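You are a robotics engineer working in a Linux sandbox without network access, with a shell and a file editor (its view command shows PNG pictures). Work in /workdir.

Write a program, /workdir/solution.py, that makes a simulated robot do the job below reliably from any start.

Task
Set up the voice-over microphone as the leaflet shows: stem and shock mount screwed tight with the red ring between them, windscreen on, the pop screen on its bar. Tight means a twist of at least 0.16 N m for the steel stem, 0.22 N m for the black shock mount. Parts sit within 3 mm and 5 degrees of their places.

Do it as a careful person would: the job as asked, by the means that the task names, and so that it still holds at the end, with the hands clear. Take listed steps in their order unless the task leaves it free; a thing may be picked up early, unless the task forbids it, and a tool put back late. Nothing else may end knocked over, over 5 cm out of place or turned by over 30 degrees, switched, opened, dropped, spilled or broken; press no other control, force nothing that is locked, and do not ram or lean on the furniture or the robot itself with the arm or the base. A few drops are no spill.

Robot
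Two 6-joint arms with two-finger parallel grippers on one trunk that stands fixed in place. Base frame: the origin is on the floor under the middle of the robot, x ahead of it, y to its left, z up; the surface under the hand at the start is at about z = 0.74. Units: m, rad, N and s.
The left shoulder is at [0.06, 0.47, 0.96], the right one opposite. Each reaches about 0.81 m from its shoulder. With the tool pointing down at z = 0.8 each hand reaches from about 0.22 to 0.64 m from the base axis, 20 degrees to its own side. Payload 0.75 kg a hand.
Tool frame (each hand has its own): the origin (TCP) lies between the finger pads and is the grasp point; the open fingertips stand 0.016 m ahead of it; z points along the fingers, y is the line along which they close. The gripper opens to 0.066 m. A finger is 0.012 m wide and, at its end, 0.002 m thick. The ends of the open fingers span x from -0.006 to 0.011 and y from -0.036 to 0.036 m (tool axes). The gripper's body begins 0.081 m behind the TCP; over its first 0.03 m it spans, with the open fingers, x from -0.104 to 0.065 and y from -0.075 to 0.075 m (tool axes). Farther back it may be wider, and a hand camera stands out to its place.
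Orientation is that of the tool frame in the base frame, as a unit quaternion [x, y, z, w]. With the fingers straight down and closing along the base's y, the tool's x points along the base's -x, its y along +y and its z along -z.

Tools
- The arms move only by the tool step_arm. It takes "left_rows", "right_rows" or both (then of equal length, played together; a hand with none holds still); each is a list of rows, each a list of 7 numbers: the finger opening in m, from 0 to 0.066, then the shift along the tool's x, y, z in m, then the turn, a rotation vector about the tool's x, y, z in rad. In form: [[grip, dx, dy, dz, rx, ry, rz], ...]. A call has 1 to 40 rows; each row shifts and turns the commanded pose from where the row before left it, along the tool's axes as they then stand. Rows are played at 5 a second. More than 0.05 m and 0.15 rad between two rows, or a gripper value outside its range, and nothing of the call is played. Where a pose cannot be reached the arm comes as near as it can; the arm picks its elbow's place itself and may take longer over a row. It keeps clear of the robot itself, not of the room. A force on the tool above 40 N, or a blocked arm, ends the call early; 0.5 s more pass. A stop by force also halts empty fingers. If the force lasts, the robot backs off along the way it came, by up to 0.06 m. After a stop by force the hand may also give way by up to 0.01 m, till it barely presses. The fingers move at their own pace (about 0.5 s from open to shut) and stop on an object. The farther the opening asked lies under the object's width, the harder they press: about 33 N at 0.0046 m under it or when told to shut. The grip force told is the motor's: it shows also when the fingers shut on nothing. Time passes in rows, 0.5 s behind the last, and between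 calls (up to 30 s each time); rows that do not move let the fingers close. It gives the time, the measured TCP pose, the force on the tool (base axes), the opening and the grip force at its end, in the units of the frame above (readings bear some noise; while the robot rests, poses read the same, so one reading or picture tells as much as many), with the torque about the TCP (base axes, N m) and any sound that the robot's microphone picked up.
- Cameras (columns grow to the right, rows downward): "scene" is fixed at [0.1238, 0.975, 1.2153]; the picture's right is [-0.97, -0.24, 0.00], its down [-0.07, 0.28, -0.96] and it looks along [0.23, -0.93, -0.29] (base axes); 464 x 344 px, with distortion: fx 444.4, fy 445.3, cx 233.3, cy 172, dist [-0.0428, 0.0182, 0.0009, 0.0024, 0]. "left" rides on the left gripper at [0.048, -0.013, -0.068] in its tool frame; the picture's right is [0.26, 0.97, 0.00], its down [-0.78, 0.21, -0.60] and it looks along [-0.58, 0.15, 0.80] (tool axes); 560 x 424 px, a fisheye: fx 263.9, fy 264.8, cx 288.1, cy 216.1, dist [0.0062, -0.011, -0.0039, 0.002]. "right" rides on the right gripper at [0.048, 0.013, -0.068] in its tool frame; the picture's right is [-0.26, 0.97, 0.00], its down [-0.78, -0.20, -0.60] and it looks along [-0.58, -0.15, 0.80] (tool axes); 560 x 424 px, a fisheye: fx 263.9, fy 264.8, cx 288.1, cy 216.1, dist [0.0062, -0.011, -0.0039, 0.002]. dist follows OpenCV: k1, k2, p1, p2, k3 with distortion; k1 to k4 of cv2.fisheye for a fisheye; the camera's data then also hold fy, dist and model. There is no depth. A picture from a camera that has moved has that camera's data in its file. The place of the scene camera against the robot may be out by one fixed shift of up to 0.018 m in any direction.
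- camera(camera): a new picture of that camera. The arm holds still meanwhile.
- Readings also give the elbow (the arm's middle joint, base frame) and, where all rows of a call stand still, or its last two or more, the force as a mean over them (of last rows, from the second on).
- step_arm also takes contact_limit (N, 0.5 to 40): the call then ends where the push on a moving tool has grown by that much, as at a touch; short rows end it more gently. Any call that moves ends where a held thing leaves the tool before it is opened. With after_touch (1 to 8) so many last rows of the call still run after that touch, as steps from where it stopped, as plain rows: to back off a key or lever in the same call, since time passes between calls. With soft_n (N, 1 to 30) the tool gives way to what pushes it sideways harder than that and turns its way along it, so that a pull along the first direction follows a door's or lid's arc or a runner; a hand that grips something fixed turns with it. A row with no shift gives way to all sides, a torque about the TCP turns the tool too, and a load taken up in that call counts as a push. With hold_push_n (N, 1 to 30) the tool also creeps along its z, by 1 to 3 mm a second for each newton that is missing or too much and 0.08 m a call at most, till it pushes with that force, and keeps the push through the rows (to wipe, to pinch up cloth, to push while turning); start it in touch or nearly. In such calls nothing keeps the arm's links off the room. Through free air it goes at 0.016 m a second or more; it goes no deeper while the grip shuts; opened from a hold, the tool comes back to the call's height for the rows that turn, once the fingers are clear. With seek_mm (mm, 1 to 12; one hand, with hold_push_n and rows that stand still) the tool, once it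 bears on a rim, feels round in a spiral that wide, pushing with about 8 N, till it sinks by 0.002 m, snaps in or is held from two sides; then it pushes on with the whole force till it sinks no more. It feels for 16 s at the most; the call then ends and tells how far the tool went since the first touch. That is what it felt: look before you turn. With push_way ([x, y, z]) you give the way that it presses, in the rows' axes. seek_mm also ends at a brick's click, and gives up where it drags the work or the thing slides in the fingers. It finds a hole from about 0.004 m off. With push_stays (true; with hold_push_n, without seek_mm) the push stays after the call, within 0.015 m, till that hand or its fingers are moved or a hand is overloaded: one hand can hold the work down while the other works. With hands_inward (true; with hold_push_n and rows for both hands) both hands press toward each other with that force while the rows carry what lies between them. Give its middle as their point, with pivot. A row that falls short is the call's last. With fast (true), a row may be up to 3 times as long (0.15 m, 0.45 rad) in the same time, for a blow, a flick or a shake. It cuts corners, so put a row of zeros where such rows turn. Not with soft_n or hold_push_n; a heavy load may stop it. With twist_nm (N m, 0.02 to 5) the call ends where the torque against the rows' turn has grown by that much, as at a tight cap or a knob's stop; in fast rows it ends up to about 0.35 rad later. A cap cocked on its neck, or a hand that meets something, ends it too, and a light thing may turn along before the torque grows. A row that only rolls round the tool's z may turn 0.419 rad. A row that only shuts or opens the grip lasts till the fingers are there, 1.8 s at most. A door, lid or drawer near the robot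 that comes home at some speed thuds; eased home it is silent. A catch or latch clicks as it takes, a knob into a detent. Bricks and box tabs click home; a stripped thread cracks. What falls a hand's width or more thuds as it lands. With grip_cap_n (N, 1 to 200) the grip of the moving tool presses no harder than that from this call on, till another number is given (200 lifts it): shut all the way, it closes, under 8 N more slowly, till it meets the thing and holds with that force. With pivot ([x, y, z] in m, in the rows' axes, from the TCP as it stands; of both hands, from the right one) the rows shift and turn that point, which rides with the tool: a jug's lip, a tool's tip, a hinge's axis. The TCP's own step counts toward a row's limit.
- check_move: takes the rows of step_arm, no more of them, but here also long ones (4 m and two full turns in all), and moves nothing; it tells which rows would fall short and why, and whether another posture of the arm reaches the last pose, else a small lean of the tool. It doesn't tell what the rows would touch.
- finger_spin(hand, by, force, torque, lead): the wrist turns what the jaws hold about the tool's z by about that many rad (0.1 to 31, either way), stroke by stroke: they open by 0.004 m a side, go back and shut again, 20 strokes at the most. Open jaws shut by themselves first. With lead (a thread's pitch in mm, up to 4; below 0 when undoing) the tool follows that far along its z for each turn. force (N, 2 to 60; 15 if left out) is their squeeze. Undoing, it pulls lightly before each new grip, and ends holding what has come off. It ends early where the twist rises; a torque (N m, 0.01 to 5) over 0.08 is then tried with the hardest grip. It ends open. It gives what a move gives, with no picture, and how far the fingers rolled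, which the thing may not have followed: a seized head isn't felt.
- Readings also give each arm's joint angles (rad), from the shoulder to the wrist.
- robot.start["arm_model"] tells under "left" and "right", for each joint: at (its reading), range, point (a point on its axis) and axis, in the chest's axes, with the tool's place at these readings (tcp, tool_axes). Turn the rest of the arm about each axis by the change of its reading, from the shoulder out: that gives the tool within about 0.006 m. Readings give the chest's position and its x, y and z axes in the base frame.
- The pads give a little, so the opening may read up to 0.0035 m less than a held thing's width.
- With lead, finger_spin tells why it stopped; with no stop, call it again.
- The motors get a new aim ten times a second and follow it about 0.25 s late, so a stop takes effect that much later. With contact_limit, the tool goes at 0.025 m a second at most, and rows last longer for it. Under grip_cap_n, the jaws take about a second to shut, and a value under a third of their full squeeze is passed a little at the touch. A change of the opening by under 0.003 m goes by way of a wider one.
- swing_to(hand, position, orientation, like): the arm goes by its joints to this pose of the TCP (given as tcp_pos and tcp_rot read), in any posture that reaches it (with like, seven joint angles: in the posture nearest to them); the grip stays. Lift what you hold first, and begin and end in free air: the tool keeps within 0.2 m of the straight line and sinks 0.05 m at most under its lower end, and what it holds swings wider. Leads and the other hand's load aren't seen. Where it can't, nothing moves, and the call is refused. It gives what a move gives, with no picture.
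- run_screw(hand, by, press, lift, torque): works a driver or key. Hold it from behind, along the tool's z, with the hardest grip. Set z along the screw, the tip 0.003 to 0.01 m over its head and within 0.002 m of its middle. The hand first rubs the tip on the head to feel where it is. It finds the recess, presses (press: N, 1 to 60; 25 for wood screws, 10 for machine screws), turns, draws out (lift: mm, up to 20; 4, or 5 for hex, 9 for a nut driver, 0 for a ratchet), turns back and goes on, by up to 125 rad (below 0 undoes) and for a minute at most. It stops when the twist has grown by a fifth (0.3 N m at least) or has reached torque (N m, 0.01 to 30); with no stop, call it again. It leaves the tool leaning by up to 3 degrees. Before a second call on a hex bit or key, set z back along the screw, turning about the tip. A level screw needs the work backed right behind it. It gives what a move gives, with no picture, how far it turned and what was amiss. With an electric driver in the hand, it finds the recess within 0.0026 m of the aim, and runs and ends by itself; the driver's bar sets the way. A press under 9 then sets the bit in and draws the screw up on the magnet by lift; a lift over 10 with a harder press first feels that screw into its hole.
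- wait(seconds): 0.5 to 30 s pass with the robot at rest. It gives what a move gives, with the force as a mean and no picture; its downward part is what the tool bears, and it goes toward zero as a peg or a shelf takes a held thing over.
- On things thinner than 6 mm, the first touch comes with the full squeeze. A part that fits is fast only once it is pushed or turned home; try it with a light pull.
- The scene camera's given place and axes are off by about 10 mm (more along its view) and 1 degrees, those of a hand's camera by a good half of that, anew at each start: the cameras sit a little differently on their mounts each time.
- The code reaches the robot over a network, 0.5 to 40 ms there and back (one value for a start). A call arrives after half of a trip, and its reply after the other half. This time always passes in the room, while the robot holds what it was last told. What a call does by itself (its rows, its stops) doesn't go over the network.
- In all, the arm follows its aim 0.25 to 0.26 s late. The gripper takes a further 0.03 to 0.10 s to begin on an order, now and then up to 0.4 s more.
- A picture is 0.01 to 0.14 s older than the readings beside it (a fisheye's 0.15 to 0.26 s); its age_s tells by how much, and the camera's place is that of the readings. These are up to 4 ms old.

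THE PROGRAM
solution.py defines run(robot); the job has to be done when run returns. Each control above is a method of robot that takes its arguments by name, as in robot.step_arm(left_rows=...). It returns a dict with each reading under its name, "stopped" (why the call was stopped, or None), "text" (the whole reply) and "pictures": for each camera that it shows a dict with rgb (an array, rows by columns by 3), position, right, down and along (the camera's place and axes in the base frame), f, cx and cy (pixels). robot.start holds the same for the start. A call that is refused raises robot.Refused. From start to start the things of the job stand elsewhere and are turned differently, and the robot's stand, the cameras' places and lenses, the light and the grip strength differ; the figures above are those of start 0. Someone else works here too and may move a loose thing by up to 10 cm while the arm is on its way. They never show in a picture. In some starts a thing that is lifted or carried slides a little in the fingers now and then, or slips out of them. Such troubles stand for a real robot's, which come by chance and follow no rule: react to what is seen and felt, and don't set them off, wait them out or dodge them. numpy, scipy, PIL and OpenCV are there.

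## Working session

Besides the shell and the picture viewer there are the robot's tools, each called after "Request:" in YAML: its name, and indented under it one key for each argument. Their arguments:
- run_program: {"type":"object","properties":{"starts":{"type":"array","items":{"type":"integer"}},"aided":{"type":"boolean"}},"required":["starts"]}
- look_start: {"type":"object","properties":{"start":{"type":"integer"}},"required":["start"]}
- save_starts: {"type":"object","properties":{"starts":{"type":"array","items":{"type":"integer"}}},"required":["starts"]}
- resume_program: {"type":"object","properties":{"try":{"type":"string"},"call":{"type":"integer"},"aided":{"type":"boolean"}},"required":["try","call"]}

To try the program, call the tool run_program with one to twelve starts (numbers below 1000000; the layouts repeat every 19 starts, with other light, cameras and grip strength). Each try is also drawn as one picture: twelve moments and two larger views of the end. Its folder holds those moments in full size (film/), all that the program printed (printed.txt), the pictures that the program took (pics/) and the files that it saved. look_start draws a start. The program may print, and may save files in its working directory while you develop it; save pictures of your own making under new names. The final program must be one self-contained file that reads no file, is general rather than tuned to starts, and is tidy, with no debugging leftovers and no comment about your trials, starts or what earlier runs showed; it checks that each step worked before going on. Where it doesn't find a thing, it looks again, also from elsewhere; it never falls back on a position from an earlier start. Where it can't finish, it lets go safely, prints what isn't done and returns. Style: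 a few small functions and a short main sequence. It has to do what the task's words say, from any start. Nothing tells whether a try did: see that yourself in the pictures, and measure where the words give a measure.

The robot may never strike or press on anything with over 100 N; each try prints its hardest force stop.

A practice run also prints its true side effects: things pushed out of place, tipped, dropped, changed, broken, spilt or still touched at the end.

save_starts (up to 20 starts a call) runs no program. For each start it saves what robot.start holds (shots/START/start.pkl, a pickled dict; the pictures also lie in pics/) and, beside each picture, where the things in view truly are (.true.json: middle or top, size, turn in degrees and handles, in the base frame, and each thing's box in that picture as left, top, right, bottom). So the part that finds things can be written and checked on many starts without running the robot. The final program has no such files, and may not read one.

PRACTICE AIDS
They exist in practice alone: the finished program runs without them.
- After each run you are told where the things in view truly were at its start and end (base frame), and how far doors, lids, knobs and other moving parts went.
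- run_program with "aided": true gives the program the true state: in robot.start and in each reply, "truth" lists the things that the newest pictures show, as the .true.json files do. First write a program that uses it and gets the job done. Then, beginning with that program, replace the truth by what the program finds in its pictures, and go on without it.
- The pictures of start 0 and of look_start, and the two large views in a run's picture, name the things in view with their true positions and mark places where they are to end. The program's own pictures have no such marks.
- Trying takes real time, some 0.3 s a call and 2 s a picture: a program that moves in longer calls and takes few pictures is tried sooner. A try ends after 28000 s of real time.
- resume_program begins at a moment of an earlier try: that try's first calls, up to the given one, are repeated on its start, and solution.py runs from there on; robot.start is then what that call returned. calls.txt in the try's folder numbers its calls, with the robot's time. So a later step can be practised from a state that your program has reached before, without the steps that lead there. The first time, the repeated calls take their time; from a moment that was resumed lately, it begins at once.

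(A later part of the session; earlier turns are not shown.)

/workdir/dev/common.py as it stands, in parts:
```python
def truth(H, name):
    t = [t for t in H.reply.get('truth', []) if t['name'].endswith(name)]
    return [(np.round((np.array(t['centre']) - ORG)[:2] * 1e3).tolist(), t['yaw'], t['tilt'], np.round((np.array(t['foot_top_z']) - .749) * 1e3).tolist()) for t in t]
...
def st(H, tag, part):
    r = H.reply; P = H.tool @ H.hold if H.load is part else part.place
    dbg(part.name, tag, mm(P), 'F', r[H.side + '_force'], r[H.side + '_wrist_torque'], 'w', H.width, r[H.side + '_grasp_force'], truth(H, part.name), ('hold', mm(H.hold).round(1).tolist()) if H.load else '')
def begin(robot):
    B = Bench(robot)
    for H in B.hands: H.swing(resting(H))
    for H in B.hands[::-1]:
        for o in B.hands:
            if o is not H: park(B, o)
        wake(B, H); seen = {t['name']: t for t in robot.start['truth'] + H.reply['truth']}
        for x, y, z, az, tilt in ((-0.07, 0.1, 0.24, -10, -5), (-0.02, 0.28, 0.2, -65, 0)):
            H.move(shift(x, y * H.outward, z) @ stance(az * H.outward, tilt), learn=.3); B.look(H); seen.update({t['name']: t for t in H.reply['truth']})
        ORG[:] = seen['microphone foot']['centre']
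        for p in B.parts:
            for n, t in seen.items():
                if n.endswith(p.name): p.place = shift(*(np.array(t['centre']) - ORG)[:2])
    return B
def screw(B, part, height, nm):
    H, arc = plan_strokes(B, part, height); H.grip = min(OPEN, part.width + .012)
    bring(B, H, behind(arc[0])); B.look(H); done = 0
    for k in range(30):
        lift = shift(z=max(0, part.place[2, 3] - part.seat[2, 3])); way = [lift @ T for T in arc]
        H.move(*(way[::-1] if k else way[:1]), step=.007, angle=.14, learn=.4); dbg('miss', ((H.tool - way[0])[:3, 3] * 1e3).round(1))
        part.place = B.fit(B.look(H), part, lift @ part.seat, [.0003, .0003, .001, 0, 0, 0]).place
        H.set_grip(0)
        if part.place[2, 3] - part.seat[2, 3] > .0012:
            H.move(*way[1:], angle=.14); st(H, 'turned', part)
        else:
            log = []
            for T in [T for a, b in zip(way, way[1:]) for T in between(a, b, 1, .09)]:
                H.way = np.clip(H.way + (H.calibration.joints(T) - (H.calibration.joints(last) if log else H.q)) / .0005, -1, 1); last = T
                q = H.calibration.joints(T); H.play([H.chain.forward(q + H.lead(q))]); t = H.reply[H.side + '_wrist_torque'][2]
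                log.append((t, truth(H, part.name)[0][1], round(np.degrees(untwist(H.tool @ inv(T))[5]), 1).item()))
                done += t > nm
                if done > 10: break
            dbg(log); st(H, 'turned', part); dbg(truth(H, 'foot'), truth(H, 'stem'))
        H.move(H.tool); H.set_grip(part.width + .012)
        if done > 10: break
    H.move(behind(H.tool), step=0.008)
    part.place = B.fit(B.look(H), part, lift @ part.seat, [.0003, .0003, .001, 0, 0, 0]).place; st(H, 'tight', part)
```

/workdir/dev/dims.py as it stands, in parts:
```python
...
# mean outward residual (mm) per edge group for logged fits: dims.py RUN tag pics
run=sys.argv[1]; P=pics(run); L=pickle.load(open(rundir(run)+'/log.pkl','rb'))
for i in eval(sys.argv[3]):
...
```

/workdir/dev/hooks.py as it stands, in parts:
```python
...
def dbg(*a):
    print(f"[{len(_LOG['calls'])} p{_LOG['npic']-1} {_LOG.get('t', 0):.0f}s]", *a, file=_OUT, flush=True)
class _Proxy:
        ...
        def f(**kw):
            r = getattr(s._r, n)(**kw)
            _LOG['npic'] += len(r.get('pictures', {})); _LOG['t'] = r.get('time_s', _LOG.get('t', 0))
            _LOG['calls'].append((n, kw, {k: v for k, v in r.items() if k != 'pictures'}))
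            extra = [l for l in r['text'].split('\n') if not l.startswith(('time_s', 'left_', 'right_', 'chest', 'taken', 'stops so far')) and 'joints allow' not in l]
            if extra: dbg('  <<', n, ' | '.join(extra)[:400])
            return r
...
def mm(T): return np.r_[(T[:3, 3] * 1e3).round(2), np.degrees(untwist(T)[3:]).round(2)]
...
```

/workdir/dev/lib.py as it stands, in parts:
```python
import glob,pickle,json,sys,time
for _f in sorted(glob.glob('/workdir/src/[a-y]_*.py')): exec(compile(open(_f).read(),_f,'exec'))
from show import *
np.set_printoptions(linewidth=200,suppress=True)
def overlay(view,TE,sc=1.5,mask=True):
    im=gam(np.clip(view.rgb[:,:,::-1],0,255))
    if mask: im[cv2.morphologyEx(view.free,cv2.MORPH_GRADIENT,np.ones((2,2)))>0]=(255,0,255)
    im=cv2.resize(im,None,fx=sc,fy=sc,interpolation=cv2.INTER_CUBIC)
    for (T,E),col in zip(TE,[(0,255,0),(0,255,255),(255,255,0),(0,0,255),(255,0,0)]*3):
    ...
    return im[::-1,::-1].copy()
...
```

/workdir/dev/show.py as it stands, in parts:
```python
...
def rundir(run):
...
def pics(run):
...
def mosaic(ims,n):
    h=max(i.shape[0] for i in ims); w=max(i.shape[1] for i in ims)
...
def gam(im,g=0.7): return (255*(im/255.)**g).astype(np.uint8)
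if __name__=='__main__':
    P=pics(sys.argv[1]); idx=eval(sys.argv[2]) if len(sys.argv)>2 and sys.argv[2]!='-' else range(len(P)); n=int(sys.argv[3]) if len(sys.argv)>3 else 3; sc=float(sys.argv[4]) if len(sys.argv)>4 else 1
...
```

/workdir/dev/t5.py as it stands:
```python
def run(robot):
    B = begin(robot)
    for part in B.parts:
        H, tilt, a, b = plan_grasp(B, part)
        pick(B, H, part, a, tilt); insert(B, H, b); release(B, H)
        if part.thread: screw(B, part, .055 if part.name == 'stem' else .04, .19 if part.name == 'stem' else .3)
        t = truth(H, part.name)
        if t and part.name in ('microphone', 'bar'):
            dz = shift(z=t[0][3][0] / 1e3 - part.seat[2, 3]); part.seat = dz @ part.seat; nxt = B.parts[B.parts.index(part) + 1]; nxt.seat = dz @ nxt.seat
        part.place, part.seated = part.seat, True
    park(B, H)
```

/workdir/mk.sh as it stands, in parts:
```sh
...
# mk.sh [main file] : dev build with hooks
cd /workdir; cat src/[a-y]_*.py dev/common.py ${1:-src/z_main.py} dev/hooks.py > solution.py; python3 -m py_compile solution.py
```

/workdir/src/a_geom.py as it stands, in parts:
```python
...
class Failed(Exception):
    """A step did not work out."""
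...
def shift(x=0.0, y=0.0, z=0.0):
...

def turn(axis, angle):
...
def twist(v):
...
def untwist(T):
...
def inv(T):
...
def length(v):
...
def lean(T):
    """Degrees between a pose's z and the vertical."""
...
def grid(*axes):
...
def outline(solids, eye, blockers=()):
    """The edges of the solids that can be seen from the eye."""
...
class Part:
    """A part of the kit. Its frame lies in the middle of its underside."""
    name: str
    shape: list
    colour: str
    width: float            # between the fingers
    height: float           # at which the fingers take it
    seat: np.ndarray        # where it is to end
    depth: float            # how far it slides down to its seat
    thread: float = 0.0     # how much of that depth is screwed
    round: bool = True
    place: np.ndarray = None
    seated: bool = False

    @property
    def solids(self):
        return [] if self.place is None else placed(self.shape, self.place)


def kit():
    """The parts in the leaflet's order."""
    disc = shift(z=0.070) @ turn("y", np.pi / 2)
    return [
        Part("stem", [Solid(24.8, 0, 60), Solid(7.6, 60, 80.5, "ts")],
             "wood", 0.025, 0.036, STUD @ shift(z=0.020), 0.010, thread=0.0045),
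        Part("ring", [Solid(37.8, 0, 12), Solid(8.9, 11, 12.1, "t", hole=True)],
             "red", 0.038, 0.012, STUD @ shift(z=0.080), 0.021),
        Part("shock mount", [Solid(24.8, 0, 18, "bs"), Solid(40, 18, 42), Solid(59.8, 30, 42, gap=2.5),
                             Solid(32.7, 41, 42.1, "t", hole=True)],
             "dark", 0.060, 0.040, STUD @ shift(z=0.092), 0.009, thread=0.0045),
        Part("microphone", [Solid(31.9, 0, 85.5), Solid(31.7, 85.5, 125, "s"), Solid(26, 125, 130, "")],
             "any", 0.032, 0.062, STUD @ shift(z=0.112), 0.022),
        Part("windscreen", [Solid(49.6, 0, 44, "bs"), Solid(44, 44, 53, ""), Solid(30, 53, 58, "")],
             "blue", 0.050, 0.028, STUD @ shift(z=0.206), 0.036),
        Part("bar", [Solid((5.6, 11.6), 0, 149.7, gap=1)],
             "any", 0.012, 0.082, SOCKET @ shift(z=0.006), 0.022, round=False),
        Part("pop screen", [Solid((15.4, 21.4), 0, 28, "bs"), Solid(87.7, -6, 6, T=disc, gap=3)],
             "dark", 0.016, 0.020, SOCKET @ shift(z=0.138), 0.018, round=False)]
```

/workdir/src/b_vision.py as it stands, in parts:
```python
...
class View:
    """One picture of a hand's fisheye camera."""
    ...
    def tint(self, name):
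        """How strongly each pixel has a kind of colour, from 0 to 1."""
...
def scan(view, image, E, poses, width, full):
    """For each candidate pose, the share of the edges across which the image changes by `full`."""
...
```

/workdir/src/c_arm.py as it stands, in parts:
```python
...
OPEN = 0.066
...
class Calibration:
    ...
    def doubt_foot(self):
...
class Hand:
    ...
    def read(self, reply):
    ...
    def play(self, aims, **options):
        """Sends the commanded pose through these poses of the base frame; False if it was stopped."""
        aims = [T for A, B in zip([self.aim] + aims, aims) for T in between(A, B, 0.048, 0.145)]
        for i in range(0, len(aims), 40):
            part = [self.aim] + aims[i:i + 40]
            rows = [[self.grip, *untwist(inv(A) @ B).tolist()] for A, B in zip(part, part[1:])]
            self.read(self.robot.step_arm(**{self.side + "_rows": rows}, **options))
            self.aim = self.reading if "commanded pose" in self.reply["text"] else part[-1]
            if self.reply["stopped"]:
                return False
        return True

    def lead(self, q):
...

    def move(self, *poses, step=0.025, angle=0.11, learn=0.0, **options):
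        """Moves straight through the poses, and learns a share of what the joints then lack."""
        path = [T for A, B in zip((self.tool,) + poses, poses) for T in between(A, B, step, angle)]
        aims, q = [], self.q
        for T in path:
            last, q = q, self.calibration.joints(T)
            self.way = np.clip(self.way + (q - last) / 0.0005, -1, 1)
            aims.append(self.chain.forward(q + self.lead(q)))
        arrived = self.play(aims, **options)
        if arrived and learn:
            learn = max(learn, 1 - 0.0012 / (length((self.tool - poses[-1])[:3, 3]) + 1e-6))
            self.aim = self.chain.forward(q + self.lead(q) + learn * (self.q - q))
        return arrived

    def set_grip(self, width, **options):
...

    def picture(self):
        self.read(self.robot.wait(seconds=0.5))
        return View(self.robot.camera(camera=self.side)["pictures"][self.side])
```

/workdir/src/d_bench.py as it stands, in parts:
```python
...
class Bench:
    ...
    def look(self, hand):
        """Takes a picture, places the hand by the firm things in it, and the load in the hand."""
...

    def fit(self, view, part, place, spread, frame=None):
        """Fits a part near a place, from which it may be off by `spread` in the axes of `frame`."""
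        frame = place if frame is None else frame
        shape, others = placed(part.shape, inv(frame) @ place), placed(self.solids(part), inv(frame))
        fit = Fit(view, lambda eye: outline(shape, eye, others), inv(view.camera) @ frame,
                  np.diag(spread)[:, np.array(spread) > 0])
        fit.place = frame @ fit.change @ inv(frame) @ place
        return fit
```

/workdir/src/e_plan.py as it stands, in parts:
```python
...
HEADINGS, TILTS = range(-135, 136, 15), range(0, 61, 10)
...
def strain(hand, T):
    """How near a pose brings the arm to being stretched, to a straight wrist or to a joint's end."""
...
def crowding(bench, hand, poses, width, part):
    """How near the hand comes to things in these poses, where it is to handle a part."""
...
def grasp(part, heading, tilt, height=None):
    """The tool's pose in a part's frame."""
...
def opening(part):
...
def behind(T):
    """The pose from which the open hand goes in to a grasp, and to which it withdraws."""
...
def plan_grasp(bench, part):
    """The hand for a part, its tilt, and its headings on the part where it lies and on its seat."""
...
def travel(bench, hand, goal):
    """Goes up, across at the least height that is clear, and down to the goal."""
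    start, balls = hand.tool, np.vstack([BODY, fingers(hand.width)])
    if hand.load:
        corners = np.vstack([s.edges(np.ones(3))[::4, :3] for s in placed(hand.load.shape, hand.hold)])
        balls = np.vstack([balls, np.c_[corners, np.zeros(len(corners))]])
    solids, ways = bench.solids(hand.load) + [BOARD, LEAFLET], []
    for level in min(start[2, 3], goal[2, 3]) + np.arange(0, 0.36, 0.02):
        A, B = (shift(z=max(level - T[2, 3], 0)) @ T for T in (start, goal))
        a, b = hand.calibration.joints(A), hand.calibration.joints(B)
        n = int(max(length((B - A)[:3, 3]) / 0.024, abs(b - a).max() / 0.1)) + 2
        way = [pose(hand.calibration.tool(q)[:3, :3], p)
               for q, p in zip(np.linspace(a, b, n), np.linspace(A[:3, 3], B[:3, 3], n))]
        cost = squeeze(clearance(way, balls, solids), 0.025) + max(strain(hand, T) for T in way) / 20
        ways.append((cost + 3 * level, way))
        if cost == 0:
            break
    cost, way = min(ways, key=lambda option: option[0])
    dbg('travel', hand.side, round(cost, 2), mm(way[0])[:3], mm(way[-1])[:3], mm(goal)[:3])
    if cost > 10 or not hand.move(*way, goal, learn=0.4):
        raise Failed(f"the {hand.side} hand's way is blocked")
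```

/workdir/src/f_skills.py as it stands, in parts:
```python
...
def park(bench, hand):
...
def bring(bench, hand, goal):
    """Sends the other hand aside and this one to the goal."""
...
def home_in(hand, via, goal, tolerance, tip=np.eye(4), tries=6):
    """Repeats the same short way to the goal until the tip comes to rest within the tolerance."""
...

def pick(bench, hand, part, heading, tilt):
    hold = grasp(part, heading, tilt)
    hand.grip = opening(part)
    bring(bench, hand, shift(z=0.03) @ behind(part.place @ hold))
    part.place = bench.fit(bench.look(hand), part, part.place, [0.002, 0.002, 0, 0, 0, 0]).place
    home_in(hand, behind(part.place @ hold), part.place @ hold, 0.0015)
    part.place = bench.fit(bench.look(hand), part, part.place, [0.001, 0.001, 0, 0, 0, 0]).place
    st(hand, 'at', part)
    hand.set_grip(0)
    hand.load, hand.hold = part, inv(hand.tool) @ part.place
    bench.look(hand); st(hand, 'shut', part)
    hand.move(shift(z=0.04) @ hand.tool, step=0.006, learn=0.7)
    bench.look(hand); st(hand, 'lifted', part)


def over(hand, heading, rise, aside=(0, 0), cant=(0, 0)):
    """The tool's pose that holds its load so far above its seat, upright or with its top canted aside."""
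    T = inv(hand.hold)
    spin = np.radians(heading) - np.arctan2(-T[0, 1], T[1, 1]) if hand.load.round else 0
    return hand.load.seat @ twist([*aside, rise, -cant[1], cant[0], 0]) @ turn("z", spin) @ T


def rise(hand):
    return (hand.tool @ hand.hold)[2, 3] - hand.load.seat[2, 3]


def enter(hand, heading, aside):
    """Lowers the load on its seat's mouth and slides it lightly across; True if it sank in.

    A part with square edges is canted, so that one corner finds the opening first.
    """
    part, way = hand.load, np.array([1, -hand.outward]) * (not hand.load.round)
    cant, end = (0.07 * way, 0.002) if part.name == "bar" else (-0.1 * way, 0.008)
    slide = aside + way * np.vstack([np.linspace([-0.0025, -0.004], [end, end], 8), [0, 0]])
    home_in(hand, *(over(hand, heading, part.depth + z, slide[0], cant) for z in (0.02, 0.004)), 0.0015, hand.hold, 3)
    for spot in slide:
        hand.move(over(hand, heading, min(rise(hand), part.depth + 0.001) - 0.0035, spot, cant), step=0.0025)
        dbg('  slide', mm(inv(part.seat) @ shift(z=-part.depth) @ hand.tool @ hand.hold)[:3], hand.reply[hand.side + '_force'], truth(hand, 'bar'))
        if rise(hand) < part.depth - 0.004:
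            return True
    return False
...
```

View /workdir/pics/v.png

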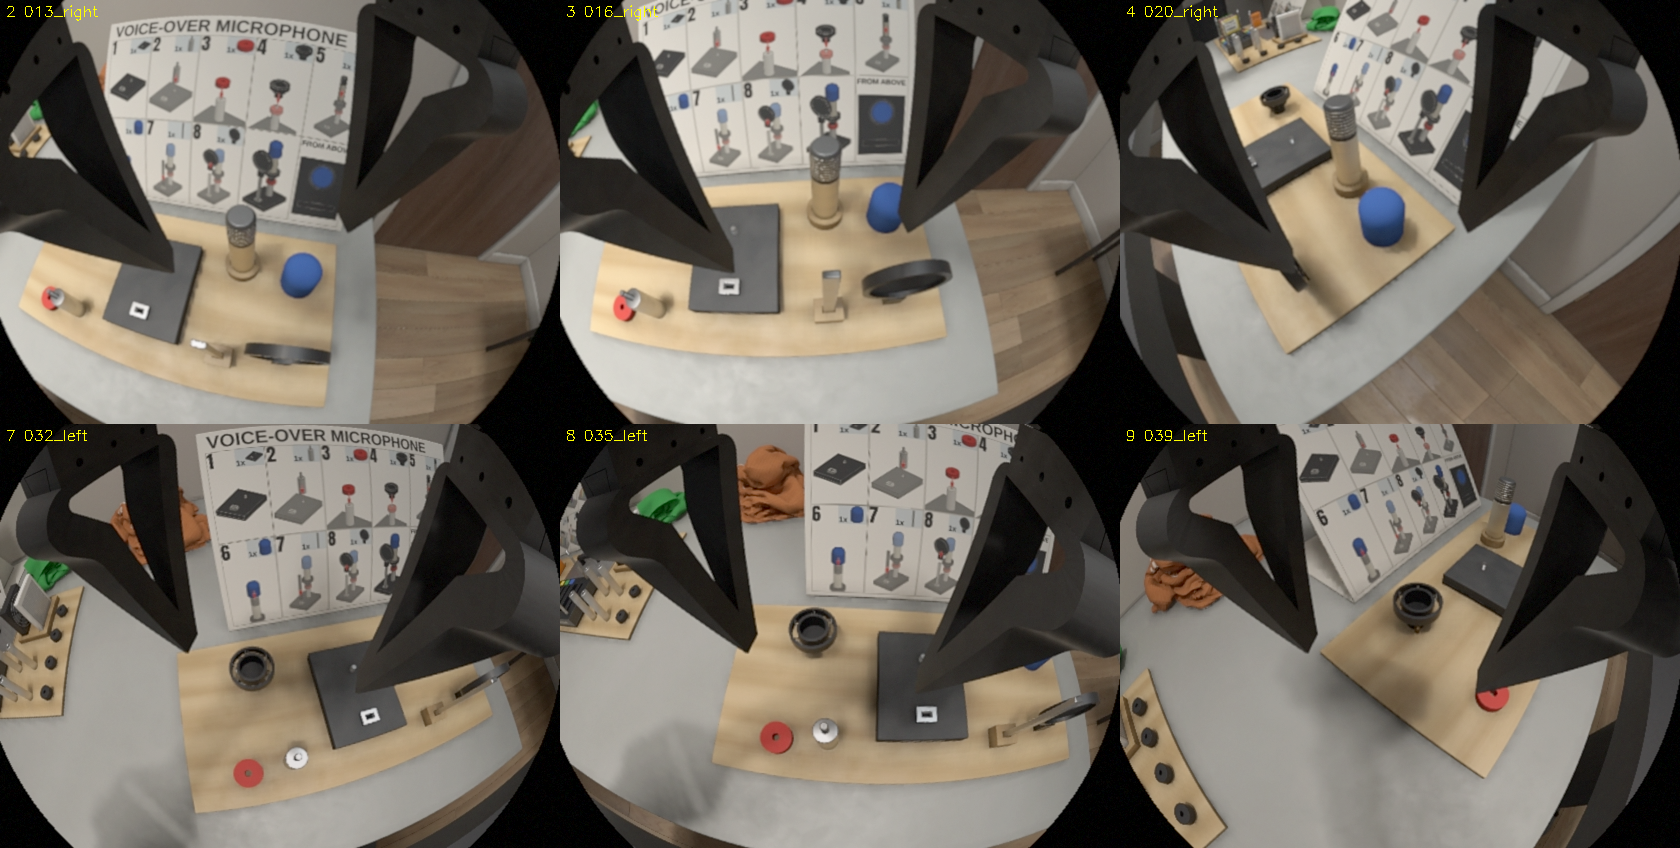

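```bash
cd /workdir/dev && cat > srch.py <<'E'
from lib import *
import lib
lib.dbg=lambda *a:None
def views_of(run,idx):
    P=pics(run); L=pickle.load(open(rundir(run)+'/log.pkl','rb')); out=[]
    for i in idx:
        v=View(P[i][2]); F=[f for f in L['fits'] if f['pic']==i and f['tag'].startswith('correct') and f['share']>.55]
        v.free=np.unpackbits(F[-1]['free']).reshape(v.free.shape); v.camera=inv(F[-1]['T']); out.append(v)
    tr={}
    for n,kw,r in L['calls'][:45]:
        for t in r.get('truth',[]): tr.setdefault(t['name'],np.array(t['centre']))
    return out,{k:v-tr['microphone foot'] for k,v in tr.items()}
if __name__=='__main__':
  for run in sys.argv[1:]:
    views,tr=views_of(run,[2,3,7,8]); ims=[]
    for part in kit():
        t0=time.time()
        xs,ys=np.arange(-0.18,0.14,0.004),np.arange(-0.32,0.36,0.004); spots=grid(xs,ys); score=0
        for v in views:
            d=v.camera[:2,3]-spots; a=np.arctan2(d[:,1],d[:,0])*part.round
            poses=np.tile(np.eye(4),(len(spots),1,1)); poses[:,:2,3]=spots; poses[:,:3,:3]=Rotation.from_euler('z',a[:,None]).as_matrix()
            E=outline(part.shape,np.array([0.15,0,0.3])); E=E[::1+len(E)//40]
            score=score+scan(v,v.tint(part.colour),E,inv(v.camera)@poses,3,0.5)
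        S=score.reshape(len(xs),len(ys)).astype(np.float32); pk=(S==cv2.dilate(S,np.ones((7,7)))).ravel(); o=[i for i in np.argsort(-score) if pk[i]][:8]
        t=[v for k,v in tr.items() if k.endswith(part.name)][0][:2]
        print(run,part.name,[(round(score[i],2).item(),round(length(spots[i]-t)*1e3)) for i in o],round(time.time()-t0,1))
        ims.append(cv2.resize((S/S.max()*255).astype(np.uint8)[::-1,::-1,None].repeat(3,2),None,fx=2,fy=2))
    cv2.imwrite('/workdir/pics/v.png',mosaic(ims,4))
E
python3 srch.py 10_1 14_4 14_3
```

```text
10_1 stem [(1.77, 3), (1.21, 316), (1.13, 287), (1.07, 60), (1.07, 65), (1.03, 138), (0.99, 366), (0.98, 350)] 0.3
10_1 ring [(2.26, 1), (0.93, 37), (0.43, 37), (0.0, 277), (0.0, 279), (0.0, 282), (0.0, 284), (0.0, 287)] 0.3
10_1 shock mount [(1.32, 346), (1.13, 360), (1.05, 2), (1.05, 310), (1.04, 163), (0.99, 266), (0.98, 201), (0.97, 401)] 0.4
10_1 microphone [(1.0, 137), (0.82, 133), (0.8, 80), (0.71, 169), (0.7, 160), (0.66, 155), (0.65, 160), (0.6, 1)] 0.3
10_1 windscreen [(2.92, 2), (0.74, 54), (0.7, 50), (0.43, 46), (0.42, 47), (0.4, 47), (0.34, 57), (0.29, 79)] 0.3
10_1 bar [(1.3, 70), (1.11, 110), (0.91, 116), (0.87, 133), (0.85, 150), (0.78, 150), (0.62, 8), (0.59, 66)] 0.2
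10_1 pop screen [(1.67, 1), (1.33, 51), (1.28, 62), (1.27, 71), (1.27, 206), (1.25, 174), (1.16, 91), (1.14, 80)] 0.3
14_4 stem [(1.36, 3), (0.99, 88), (0.98, 75), (0.98, 301), (0.94, 349), (0.92, 347), (0.91, 312), (0.9, 75)] 0.2
14_4 ring [(2.74, 3), (0.6, 37), (0.53, 38), (0.48, 37), (0.0, 248), (0.0, 250), (0.0, 252), (0.0, 255)] 0.3
14_4 shock mount [(1.19, 2), (1.05, 338), (1.0, 298), (0.99, 295), (0.96, 270), (0.92, 201), (0.89, 293), (0.86, 238)] 0.3
14_4 microphone [(0.8, 1), (0.68, 267), (0.62, 136), (0.59, 332), (0.57, 65), (0.55, 81), (0.54, 81), (0.54, 137)] 0.3
14_4 windscreen [(2.14, 1), (0.67, 50), (0.57, 59), (0.45, 52), (0.35, 76), (0.34, 48), (0.32, 46), (0.32, 85)] 0.3
14_4 bar [(0.89, 74), (0.75, 114), (0.72, 295), (0.7, 66), (0.69, 108), (0.62, 299), (0.57, 154), (0.55, 115)] 0.2
14_4 pop screen [(1.5, 12), (1.25, 210), (1.25, 162), (1.16, 190), (1.04, 354), (1.04, 113), (1.01, 74), (0.96, 122)] 0.3
14_3 stem [(1.84, 3), (1.27, 290), (1.13, 339), (1.1, 355), (1.09, 97), (1.06, 308), (1.06, 289), (1.04, 109)] 0.3
14_3 ring [(2.59, 1), (0.46, 35), (0.0, 273), (0.0, 274), (0.0, 264), (0.0, 267), (0.0, 269), (0.0, 272)] 0.3
14_3 shock mount [(1.13, 163), (1.12, 370), (1.09, 384), (1.08, 194), (1.04, 330), (1.0, 362), (0.92, 163), (0.91, 4)] 0.3
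14_3 microphone [(0.9, 151), (0.86, 137), (0.74, 173), (0.69, 128), (0.68, 184), (0.67, 163), (0.62, 136), (0.59, 157)] 0.3
14_3 windscreen [(1.64, 2), (0.55, 48), (0.31, 45), (0.28, 49), (0.21, 73), (0.0, 530), (0.0, 534), (0.0, 538)] 0.3
14_3 bar [(1.23, 110), (0.99, 150), (0.85, 66), (0.84, 115), (0.69, 102), (0.69, 14), (0.63, 176), (0.63, 133)] 0.2
14_3 pop screen [(2.04, 12), (1.87, 158), (1.85, 186), (1.67, 32), (1.51, 77), (1.37, 30), (1.25, 79), (0.99, 161)] 0.3
```

View /workdir/pics/v.png

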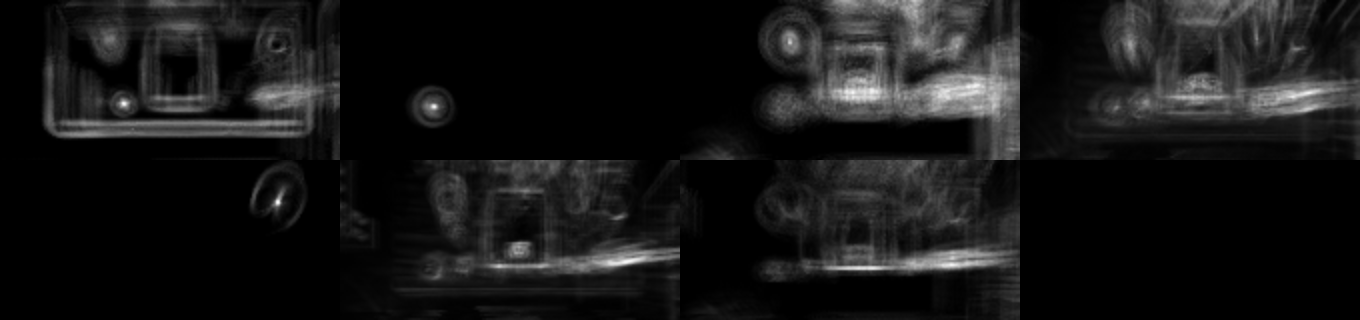

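```bash
cd /workdir && python3 - <<'E'
s=open('src/f_skills.py').read()
a=s.index('def pick(')
s=s[:a]+'''def pick(bench, hand, part, heading, tilt):
    hold = grasp(part, heading, tilt)
    hand.grip = opening(part)
    bring(bench, hand, shift(z=0.03) @ behind(part.place @ hold))
    bench.confirm(hand, part, 0.004)
    home_in(hand, behind(part.place @ hold), part.place @ hold, 0.0015, tries=4)
    bench.confirm(hand, part, 0.001)
    st(hand, 'at', part)
    hand.shut(part)
    hand.load, hand.hold = part, inv(hand.tool) @ part.place
    bench.look(hand); st(hand, 'shut', part)
    hand.move(shift(z=0.04) @ hand.tool, step=0.006, learn=0.7)
    bench.look(hand); st(hand, 'lifted', part)


def over(hand, heading, rise, aside=(0, 0), cant=(0, 0)):
    """The tool's pose that holds its load so far above its seat, upright or with its top canted aside."""
    T = inv(hand.hold)
    spin = np.radians(heading) - np.arctan2(-T[0, 1], T[1, 1]) if hand.load.round else 0
    return hand.load.seat @ twist([*aside, rise, -cant[1], cant[0], 0]) @ turn("z", spin) @ T


def rise(hand):
    return (hand.tool @ hand.hold)[2, 3] - hand.load.seat[2, 3]


def enter(hand, heading, aside):
    """Lowers the load on its seat's mouth and slides it lightly about; True if it sank in.

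    A part with square edges is canted, so that one corner finds the opening first.
    """
    part, way = hand.load, np.array([1, -hand.outward])
    if part.round:
        cant, slide = (0, 0), [0.0003 * max(i - 2, 0) * np.array([np.cos(i), np.sin(i)]) for i in range(14)]
    else:
        cant, end = (0.07 * way, 0.0035) if part.name == "bar" else (-0.1 * way, 0.009)
        slide = way * np.vstack([np.linspace([-0.0025, -0.004], [end, end], 9), [0, 0]])
    home_in(hand, *(over(hand, heading, part.depth + z, aside + slide[0], cant) for z in (0.02, 0.004)), 0.0015, hand.hold, 3)
    for spot in slide:
        hand.move(over(hand, heading, min(rise(hand), part.depth + 0.001) - 0.0035, aside + spot, cant), step=0.0025)
        dbg('  slide', mm(inv(part.seat) @ shift(z=-part.depth) @ hand.tool @ hand.hold)[:3], hand.reply[hand.side + '_force'])
        if rise(hand) < part.depth - (0.003 if part.thread else 0.004):
            return True
    return False


def feed(hand, heading):
    """Lowers the load step by step until it bears."""
    reach = 0.004
    while reach < 0.007 and rise(hand) > -0.006:
        before = rise(hand)
        hand.move(over(hand, heading, before - reach), step=0.003, angle=0.03)
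        dbg('  feed', mm(inv(hand.load.seat) @ hand.tool @ hand.hold)[:3], hand.reply[hand.side + '_force'])
        reach = 0.004 if rise(hand) < before - 0.0015 else reach + 0.002


def insert(bench, hand, heading):
    part = hand.load
    bring(bench, hand, over(hand, heading, part.depth + 0.025))
    for aside in np.array([[0, 0], [0, 0], [-2, 0], [2, 0], [0, -2], [0, 2], [0, 0]]) / 1000:
        bench.look(hand); st(hand, 'over', part)
        if enter(hand, heading, aside):
            feed(hand, heading)
            bench.look(hand); st(hand, 'fed', part)
            if rise(hand) < part.thread + 0.003:
                return
        hand.move(shift(z=part.depth + 0.025 - rise(hand)) @ hand.tool, step=0.005, learn=0.5)
    raise Failed(f"the {part.name} does not go into its seat")


def release(bench, hand):
    part, hand.load = hand.load, None
    hand.move(hand.tool)
    hand.set_grip(opening(part))
    hand.move(behind(hand.tool), step=0.008)


def gap(bench, hand, part):
    """How far a part stands above its seat, as the hand's camera shows."""
    guess = shift(z=np.clip(part.place[2, 3] - part.seat[2, 3], 0, part.depth)) @ part.seat
    loose = 0.0003 if part.thread else 0.001
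    fit = bench.fit(bench.look(hand), part, guess, [loose, loose, 0.0015, 0, 0, 0])
    if fit.share < 0.5:
        raise Failed(f"the {part.name} is not seen on its seat")
    part.place = fit.place
    st(hand, 'gap', part)
    return part.place[2, 3] - part.seat[2, 3]


def plan_strokes(bench, part):
    """The hand that screws a part down, and the poses of its clockwise stroke."""
    options = []
    for hand, tilt in itertools.product(bench.hands, TILTS):
        poses = [part.seat @ grasp(part, heading, tilt, part.knurl) for heading in HEADINGS]
        costs = [strain(hand, T) + crowding(bench, hand, [T, behind(T)], opening(part), part) for T in poses]
        options += [(max(costs[i:j + 1]) + tilt / 60 + 8 / (j - i), hand, poses[i:j + 1][::-1])
                    for j in range(len(costs)) for i in range(max(j - 10, 0), j)]
    cost, hand, arc = min(options, key=lambda option: option[0])
    dbg('strokes', round(cost, 2), hand.side, len(arc), 180 - lean(arc[0]), mm(arc[0]))
    return hand, arc


def stroke(hand, part, arc):
    """Turns the hand along the arc and gives the torque about the part's axis at its end."""
    hand.move(*arc[1:], angle=0.14)
    lever = (hand.tool - part.seat)[:3, 3]
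    return (hand.reply[hand.side + "_wrist_torque"] + np.cross(lever, hand.reply[hand.side + "_force"]))[2]


def tighten(bench, part):
    """Screws a part down stroke by stroke, until it lies on its seat and the fingers slip on it."""
    hand, arc = plan_strokes(bench, part)
    hand.grip = min(part.width + 0.014, OPEN)
    bring(bench, hand, behind(arc[0]))
    left = gap(bench, hand, part)
    hand.move(shift(z=left) @ arc[0], step=0.007)
    idle, firm = stroke(hand, part, [shift(z=left) @ T for T in arc]), 0
    for _ in range(40):
        way = [shift(z=max(left, 0)) @ T for T in arc]
        hand.move(*way[::-1], step=0.007, angle=0.14, learn=0.4)
        dbg('miss', ((hand.tool - way[0])[:3, 3] * 1e3).round(1))
        hand.shut(part, part.squeeze)
        torque = stroke(hand, part, way) - idle
        dbg('stroke', round(torque, 2), 'idle', round(idle, 2), 'raw', hand.reply[hand.side + '_wrist_torque'][2], hand.reply[hand.side + '_grasp_force'], hand.width, 'lag', np.degrees(untwist(hand.tool @ inv(way[-1]))[5]).round(1), truth(hand, part.name), truth(hand, 'stem'), truth(hand, 'foot'))
        hand.move(hand.tool)
        hand.set_grip(part.width + 0.014)
        for each in bench.hands:
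            each.calibration.doubt_foot()
        left = gap(bench, hand, part)
        firm = firm + 1 if torque > 0.6 * part.torque and left < 0.001 else 0
        if firm == 3:
            return hand.move(behind(hand.tool), step=0.008)
    raise Failed(f"the {part.name} does not come tight")


'''
open('src/f_skills.py','w').write(s)

s=open('src/a_geom.py').read()
s=s.replace('''    round: bool = True
''','''    torque: float = 0.0     # at which its thread is tight
    knurl: float = 0.0      # the height at which the fingers turn it
    squeeze: float = 200    # while they turn it; they slip before the thread strips
    round: bool = True
''').replace('0.010, thread=0.0045)','0.010, thread=0.0045, torque=0.16, knurl=0.055)').replace('0.009, thread=0.0045)','0.009, thread=0.0045, torque=0.22, knurl=0.04, squeeze=14)')
open('src/a_geom.py','w').write(s)

s=open('src/c_arm.py').read()
s=s.replace('''    def picture(self):''','''    def shut(self, part, squeeze=200):
        self.set_grip(0, grip_cap_n=squeeze)
        if abs(self.width - part.width + 0.001) > 0.005:
            raise Failed(f"the fingers have missed the {part.name}")

    def picture(self):''')
s=s.replace('''of the base frame; False if it was stopped."""''','''of the base frame."""''').replace('''            self.aim = self.reading if "commanded pose" in self.reply["text"] else part[-1]
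            if self.reply["stopped"]:
                return False
        return True
''','''            self.aim = self.reading if self.reply["stopped"] or "commanded pose" in self.reply["text"] else part[-1]
            if self.reply["stopped"]:
                raise Failed(f"the {self.side} arm has stopped: {self.reply['stopped']}")
''').replace('''        arrived = self.play(aims, **options)
        if arrived and learn:''','''        self.play(aims)
        if learn:''').replace('''        return arrived
''','').replace('learn=0.0, **options):','learn=0.0):')
open('src/c_arm.py','w').write(s)

s=open('src/e_plan.py').read()
s=s.replace('''    if cost > 10 or not hand.move(*way, goal, learn=0.4):
        raise Failed(f"the {hand.side} hand's way is blocked")
''','''    if cost > 10:
        raise Failed(f"the {hand.side} hand's way is blocked")
    hand.move(*way, goal, learn=0.4)
''')
open('src/e_plan.py','w').write(s)

s=open('src/d_bench.py').read()
s=s.replace('''    def fit(self, view''','''    def confirm(self, hand, part, doubt):
        """Makes sure that a loose part still stands where it was seen, and places it more exactly."""
        fit = self.fit(self.look(hand), part, part.place, [doubt, doubt, 0, 0, 0, 0])
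        if fit.share < 0.5:
            raise Failed(f"the {part.name} is no longer where it was")
        part.place = fit.place

    def fit(self, view''')
open('src/d_bench.py','w').write(s)

s=open('dev/common.py').read()
s=s[:s.index('def screw')].replace(", (-0.02, 0.28, 0.2, -65, 0))",", (-0.02, 0.2, 0.22, -15, -5))")
open('dev/common.py','w').write(s)
open('dev/t5.py','w').write('''def run(robot):
    B = begin(robot)
    for part in B.parts:
        for k in range(3):
            H, tilt, a, b = plan_grasp(B, part)
            try: pick(B, H, part, a, tilt); break
            except Failed as e:
                dbg('FAILED', e); st(H, 'lost', part)
                if H.load: B.look(H); H.load = None; H.grip = OPEN; H.move(shift(z=.08) @ H.tool); B.look(H); st(H, 'lost', part); return
                part.place = shift(*np.array(truth(H, part.name)[0][0]) / 1e3)
        try:
            insert(B, H, b); release(B, H); gap(B, H, part)
            if part.thread: tighten(B, part)
        except Failed as e:
            dbg('FAILED', e); B.look(H); st(H, 'lost', part); return
        part.place, part.seated = part.seat, True
    park(B, H)
''')
E
./mk.sh dev/t5.py
```

```text
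(no output)
```

Request:
run_program:
  starts: [20,25,28,29]
  aided: true

```text
start 20: the program ran to its end; ended at 447 s after 284 calls; force stops 0; side effects: mic cradle is still touched; picture: runs/015_start20/film.png
truly, at the start (base frame, m): red damper ring middle [0.282, 0.179, 0.755], turned 94.0 degrees; silver microphone middle [0.425, -0.095, 0.814], turned -90.0 degrees; blue windscreen middle [0.415, -0.175, 0.778], turned -90.0 degrees; flat steel bar middle [0.295, -0.09, 0.824], turned -90.0 degrees; round pop screen middle [0.305, -0.165, 0.806], turned -90.0 degrees; steel stem middle [0.295, 0.13, 0.789], turned -90.0 degrees; black shock mount middle [0.41, 0.17, 0.77], turned -90.0 degrees; microphone foot middle [0.365, 0.02, 0.764], turned -90.0 degrees; microphone parts board middle [0.365, 0.02, 0.755], turned -90.0 degrees; microphone leaflet middle [0.605, -0.043, 0.873], turned -89.0 degrees; black thumb nut middle [0.445, 0.535, 0.757], turned -90.0 degrees; black thumb nut middle [0.505, 0.535, 0.757], turned -90.0 degrees
truly, at the end (base frame, m): red damper ring middle [0.423, 0.022, 0.835], turned 69.0 degrees; silver microphone middle [0.425, -0.095, 0.814], turned -90.0 degrees; blue windscreen middle [0.415, -0.175, 0.778], turned -90.0 degrees; flat steel bar middle [0.295, -0.09, 0.824], turned -90.0 degrees; round pop screen middle [0.305, -0.165, 0.806], turned -90.0 degrees; steel stem middle [0.422, 0.022, 0.81], turned 63.0 degrees; black shock mount middle [0.422, 0.022, 0.862], turned -21.0 degrees; microphone foot middle [0.396, 0.036, 0.764], turned -118.0 degrees; microphone parts board middle [0.365, 0.02, 0.755], turned -90.0 degrees; microphone leaflet middle [0.605, -0.043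, 0.873], turned -89.0 degrees

start 25: the program ran to its end; ended at 484 s after 324 calls; force stops 0; side effects: mic cradle is still touched; picture: runs/015_start25/film.png
truly, at the start (base frame, m): red damper ring middle [0.395, 0.11, 0.755], turned -90.0 degrees; silver microphone middle [0.525, -0.195, 0.814], turned -90.0 degrees; blue windscreen middle [0.525, -0.293, 0.778], turned 0.0 degrees; flat steel bar middle [0.395, -0.19, 0.824], turned -90.0 degrees; round pop screen middle [0.405, -0.265, 0.806], turned -90.0 degrees; steel stem middle [0.395, 0.03, 0.789], turned -90.0 degrees; black shock mount middle [0.51, 0.07, 0.77], turned -90.0 degrees; microphone foot middle [0.465, -0.08, 0.764], turned -90.0 degrees; microphone parts board middle [0.465, -0.08, 0.755], turned -90.0 degrees; microphone leaflet middle [0.733, -0.159, 0.873], turned -93.0 degrees
truly, at the end (base frame, m): red damper ring middle [0.501, -0.107, 0.835], turned -108.0 degrees; silver microphone middle [0.525, -0.195, 0.814], turned -90.0 degrees; blue windscreen middle [0.525, -0.293, 0.778], turned 0.0 degrees; flat steel bar middle [0.395, -0.19, 0.824], turned -90.0 degrees; round pop screen middle [0.405, -0.265, 0.806], turned -90.0 degrees; steel stem middle [0.5, -0.107, 0.81], turned 75.0 degrees; black shock mount middle [0.5, -0.107, 0.862], turned 62.0 degrees; microphone foot middle [0.471, -0.099, 0.764], turned -105.0 degrees; microphone parts board middle [0.465, -0.08, 0.755], turned -90.0 degrees; microphone leaflet middle [0.733, -0.159, 0.873], turned -93.0 degrees; silver sleeve middle [0.545, 0.495, 0.792], turned -90.0 degrees; silver sleeve middle [0.545, 0.55, 0.792], turned -90.0 degrees; black thumb nut middle [0.545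, 0.435, 0.757], turned -90.0 degrees; silver sleeve middle [0.61, 0.495, 0.792], turned -90.0 degrees; silver sleeve middle [0.61, 0.55, 0.792], turned -90.0 degrees; black thumb nut middle [0.605, 0.435, 0.757], turned -90.0 degrees

start 28: the program ran to its end; ended at 803 s after 623 calls; force stops 0; side effects: none; picture: runs/015_start28/film.png
truly, at the start (base frame, m): red damper ring middle [0.401, 0.225, 0.755], turned -75.0 degrees; silver microphone middle [0.525, -0.095, 0.814], turned -90.0 degrees; blue windscreen middle [0.515, -0.175, 0.778], turned -90.0 degrees; flat steel bar middle [0.395, -0.09, 0.824], turned -90.0 degrees; round pop screen middle [0.405, -0.165, 0.806], turned -90.0 degrees; steel stem middle [0.407, 0.114, 0.789], turned 29.0 degrees; black shock mount middle [0.51, 0.17, 0.77], turned -90.0 degrees; microphone foot middle [0.465, 0.02, 0.764], turned -90.0 degrees; microphone parts board middle [0.465, 0.02, 0.755], turned -90.0 degrees
truly, at the end (base frame, m): red damper ring middle [0.496, 0.023, 0.835], turned -24.0 degrees; silver microphone middle [0.496, 0.023, 0.926], turned -124.0 degrees; blue windscreen middle [0.496, 0.023, 0.984], turned -105.0 degrees; flat steel bar middle [0.423, 0.023, 0.83], turned -90.0 degrees; round pop screen middle [0.423, 0.023, 0.944], turned -90.0 degrees; steel stem middle [0.496, 0.023, 0.81], turned -150.0 degrees; black shock mount middle [0.496, 0.023, 0.862], turned 72.0 degrees

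start 29: the program crashed; ended at 37 s after 33 calls; force stops 0; side effects: none; picture: runs/015_start29/film.png
truly, at the start (base frame, m): red damper ring middle [0.445, 0.11, 0.755], turned -90.0 degrees; silver microphone middle [0.575, -0.195, 0.814], turned -90.0 degrees; blue windscreen middle [0.565, -0.275, 0.778], turned -90.0 degrees; flat steel bar middle [0.445, -0.19, 0.824], turned -90.0 degrees; round pop screen middle [0.455, -0.265, 0.806], turned -90.0 degrees; steel stem middle [0.445, 0.03, 0.789], turned -90.0 degrees; black shock mount middle [0.56, 0.07, 0.77], turned -90.0 degrees; microphone foot middle [0.515, -0.08, 0.764], turned -90.0 degrees; microphone parts board middle [0.515, -0.08, 0.755], turned -90.0 degrees
truly, at the end (base frame, m): red damper ring middle [0.445, 0.11, 0.755], turned -90.0 degrees; silver microphone middle [0.575, -0.195, 0.814], turned -90.0 degrees; blue windscreen middle [0.565, -0.275, 0.778], turned -90.0 degrees; flat steel bar middle [0.445, -0.19, 0.824], turned -90.0 degrees; round pop screen middle [0.455, -0.265, 0.806], turned -90.0 degrees; steel stem middle [0.445, 0.03, 0.789], turned -90.0 degrees; black shock mount middle [0.56, 0.07, 0.77], turned -90.0 degrees; microphone foot middle [0.515, -0.08, 0.764], turned -90.0 degrees; microphone parts board middle [0.515, -0.08, 0.755], turned -90.0 degrees; black thumb nut middle [0.595, 0.435, 0.757], turned -90.0 degrees; silver sleeve middle [0.595, 0.495, 0.792], turned -90.0 degrees; microphone leaflet middle [0.762, -0.15, 0.873], turned -86.0 degrees; silver sleeve middle [0.66, 0.495, 0.792], turned -90.0 degrees
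Traceback (most recent call last):
  File "solution.py", line 947, in run
    _run0(_Proxy(robot))
    ~~~~~^^^^^^^^^^^^^^^
  File "solution.py", line 907, in run
    insert(B, H, b); release(B, H); gap(B, H, part)
    ~~~~~~^^^^^^^^^
  File "solution.py", line 798, in insert
    bring(bench, hand, over(hand, heading, part.depth + 0.025))
                                           ^^^^^^^^^^
AttributeError: 'NoneType' object has no attribute 'depth'
```

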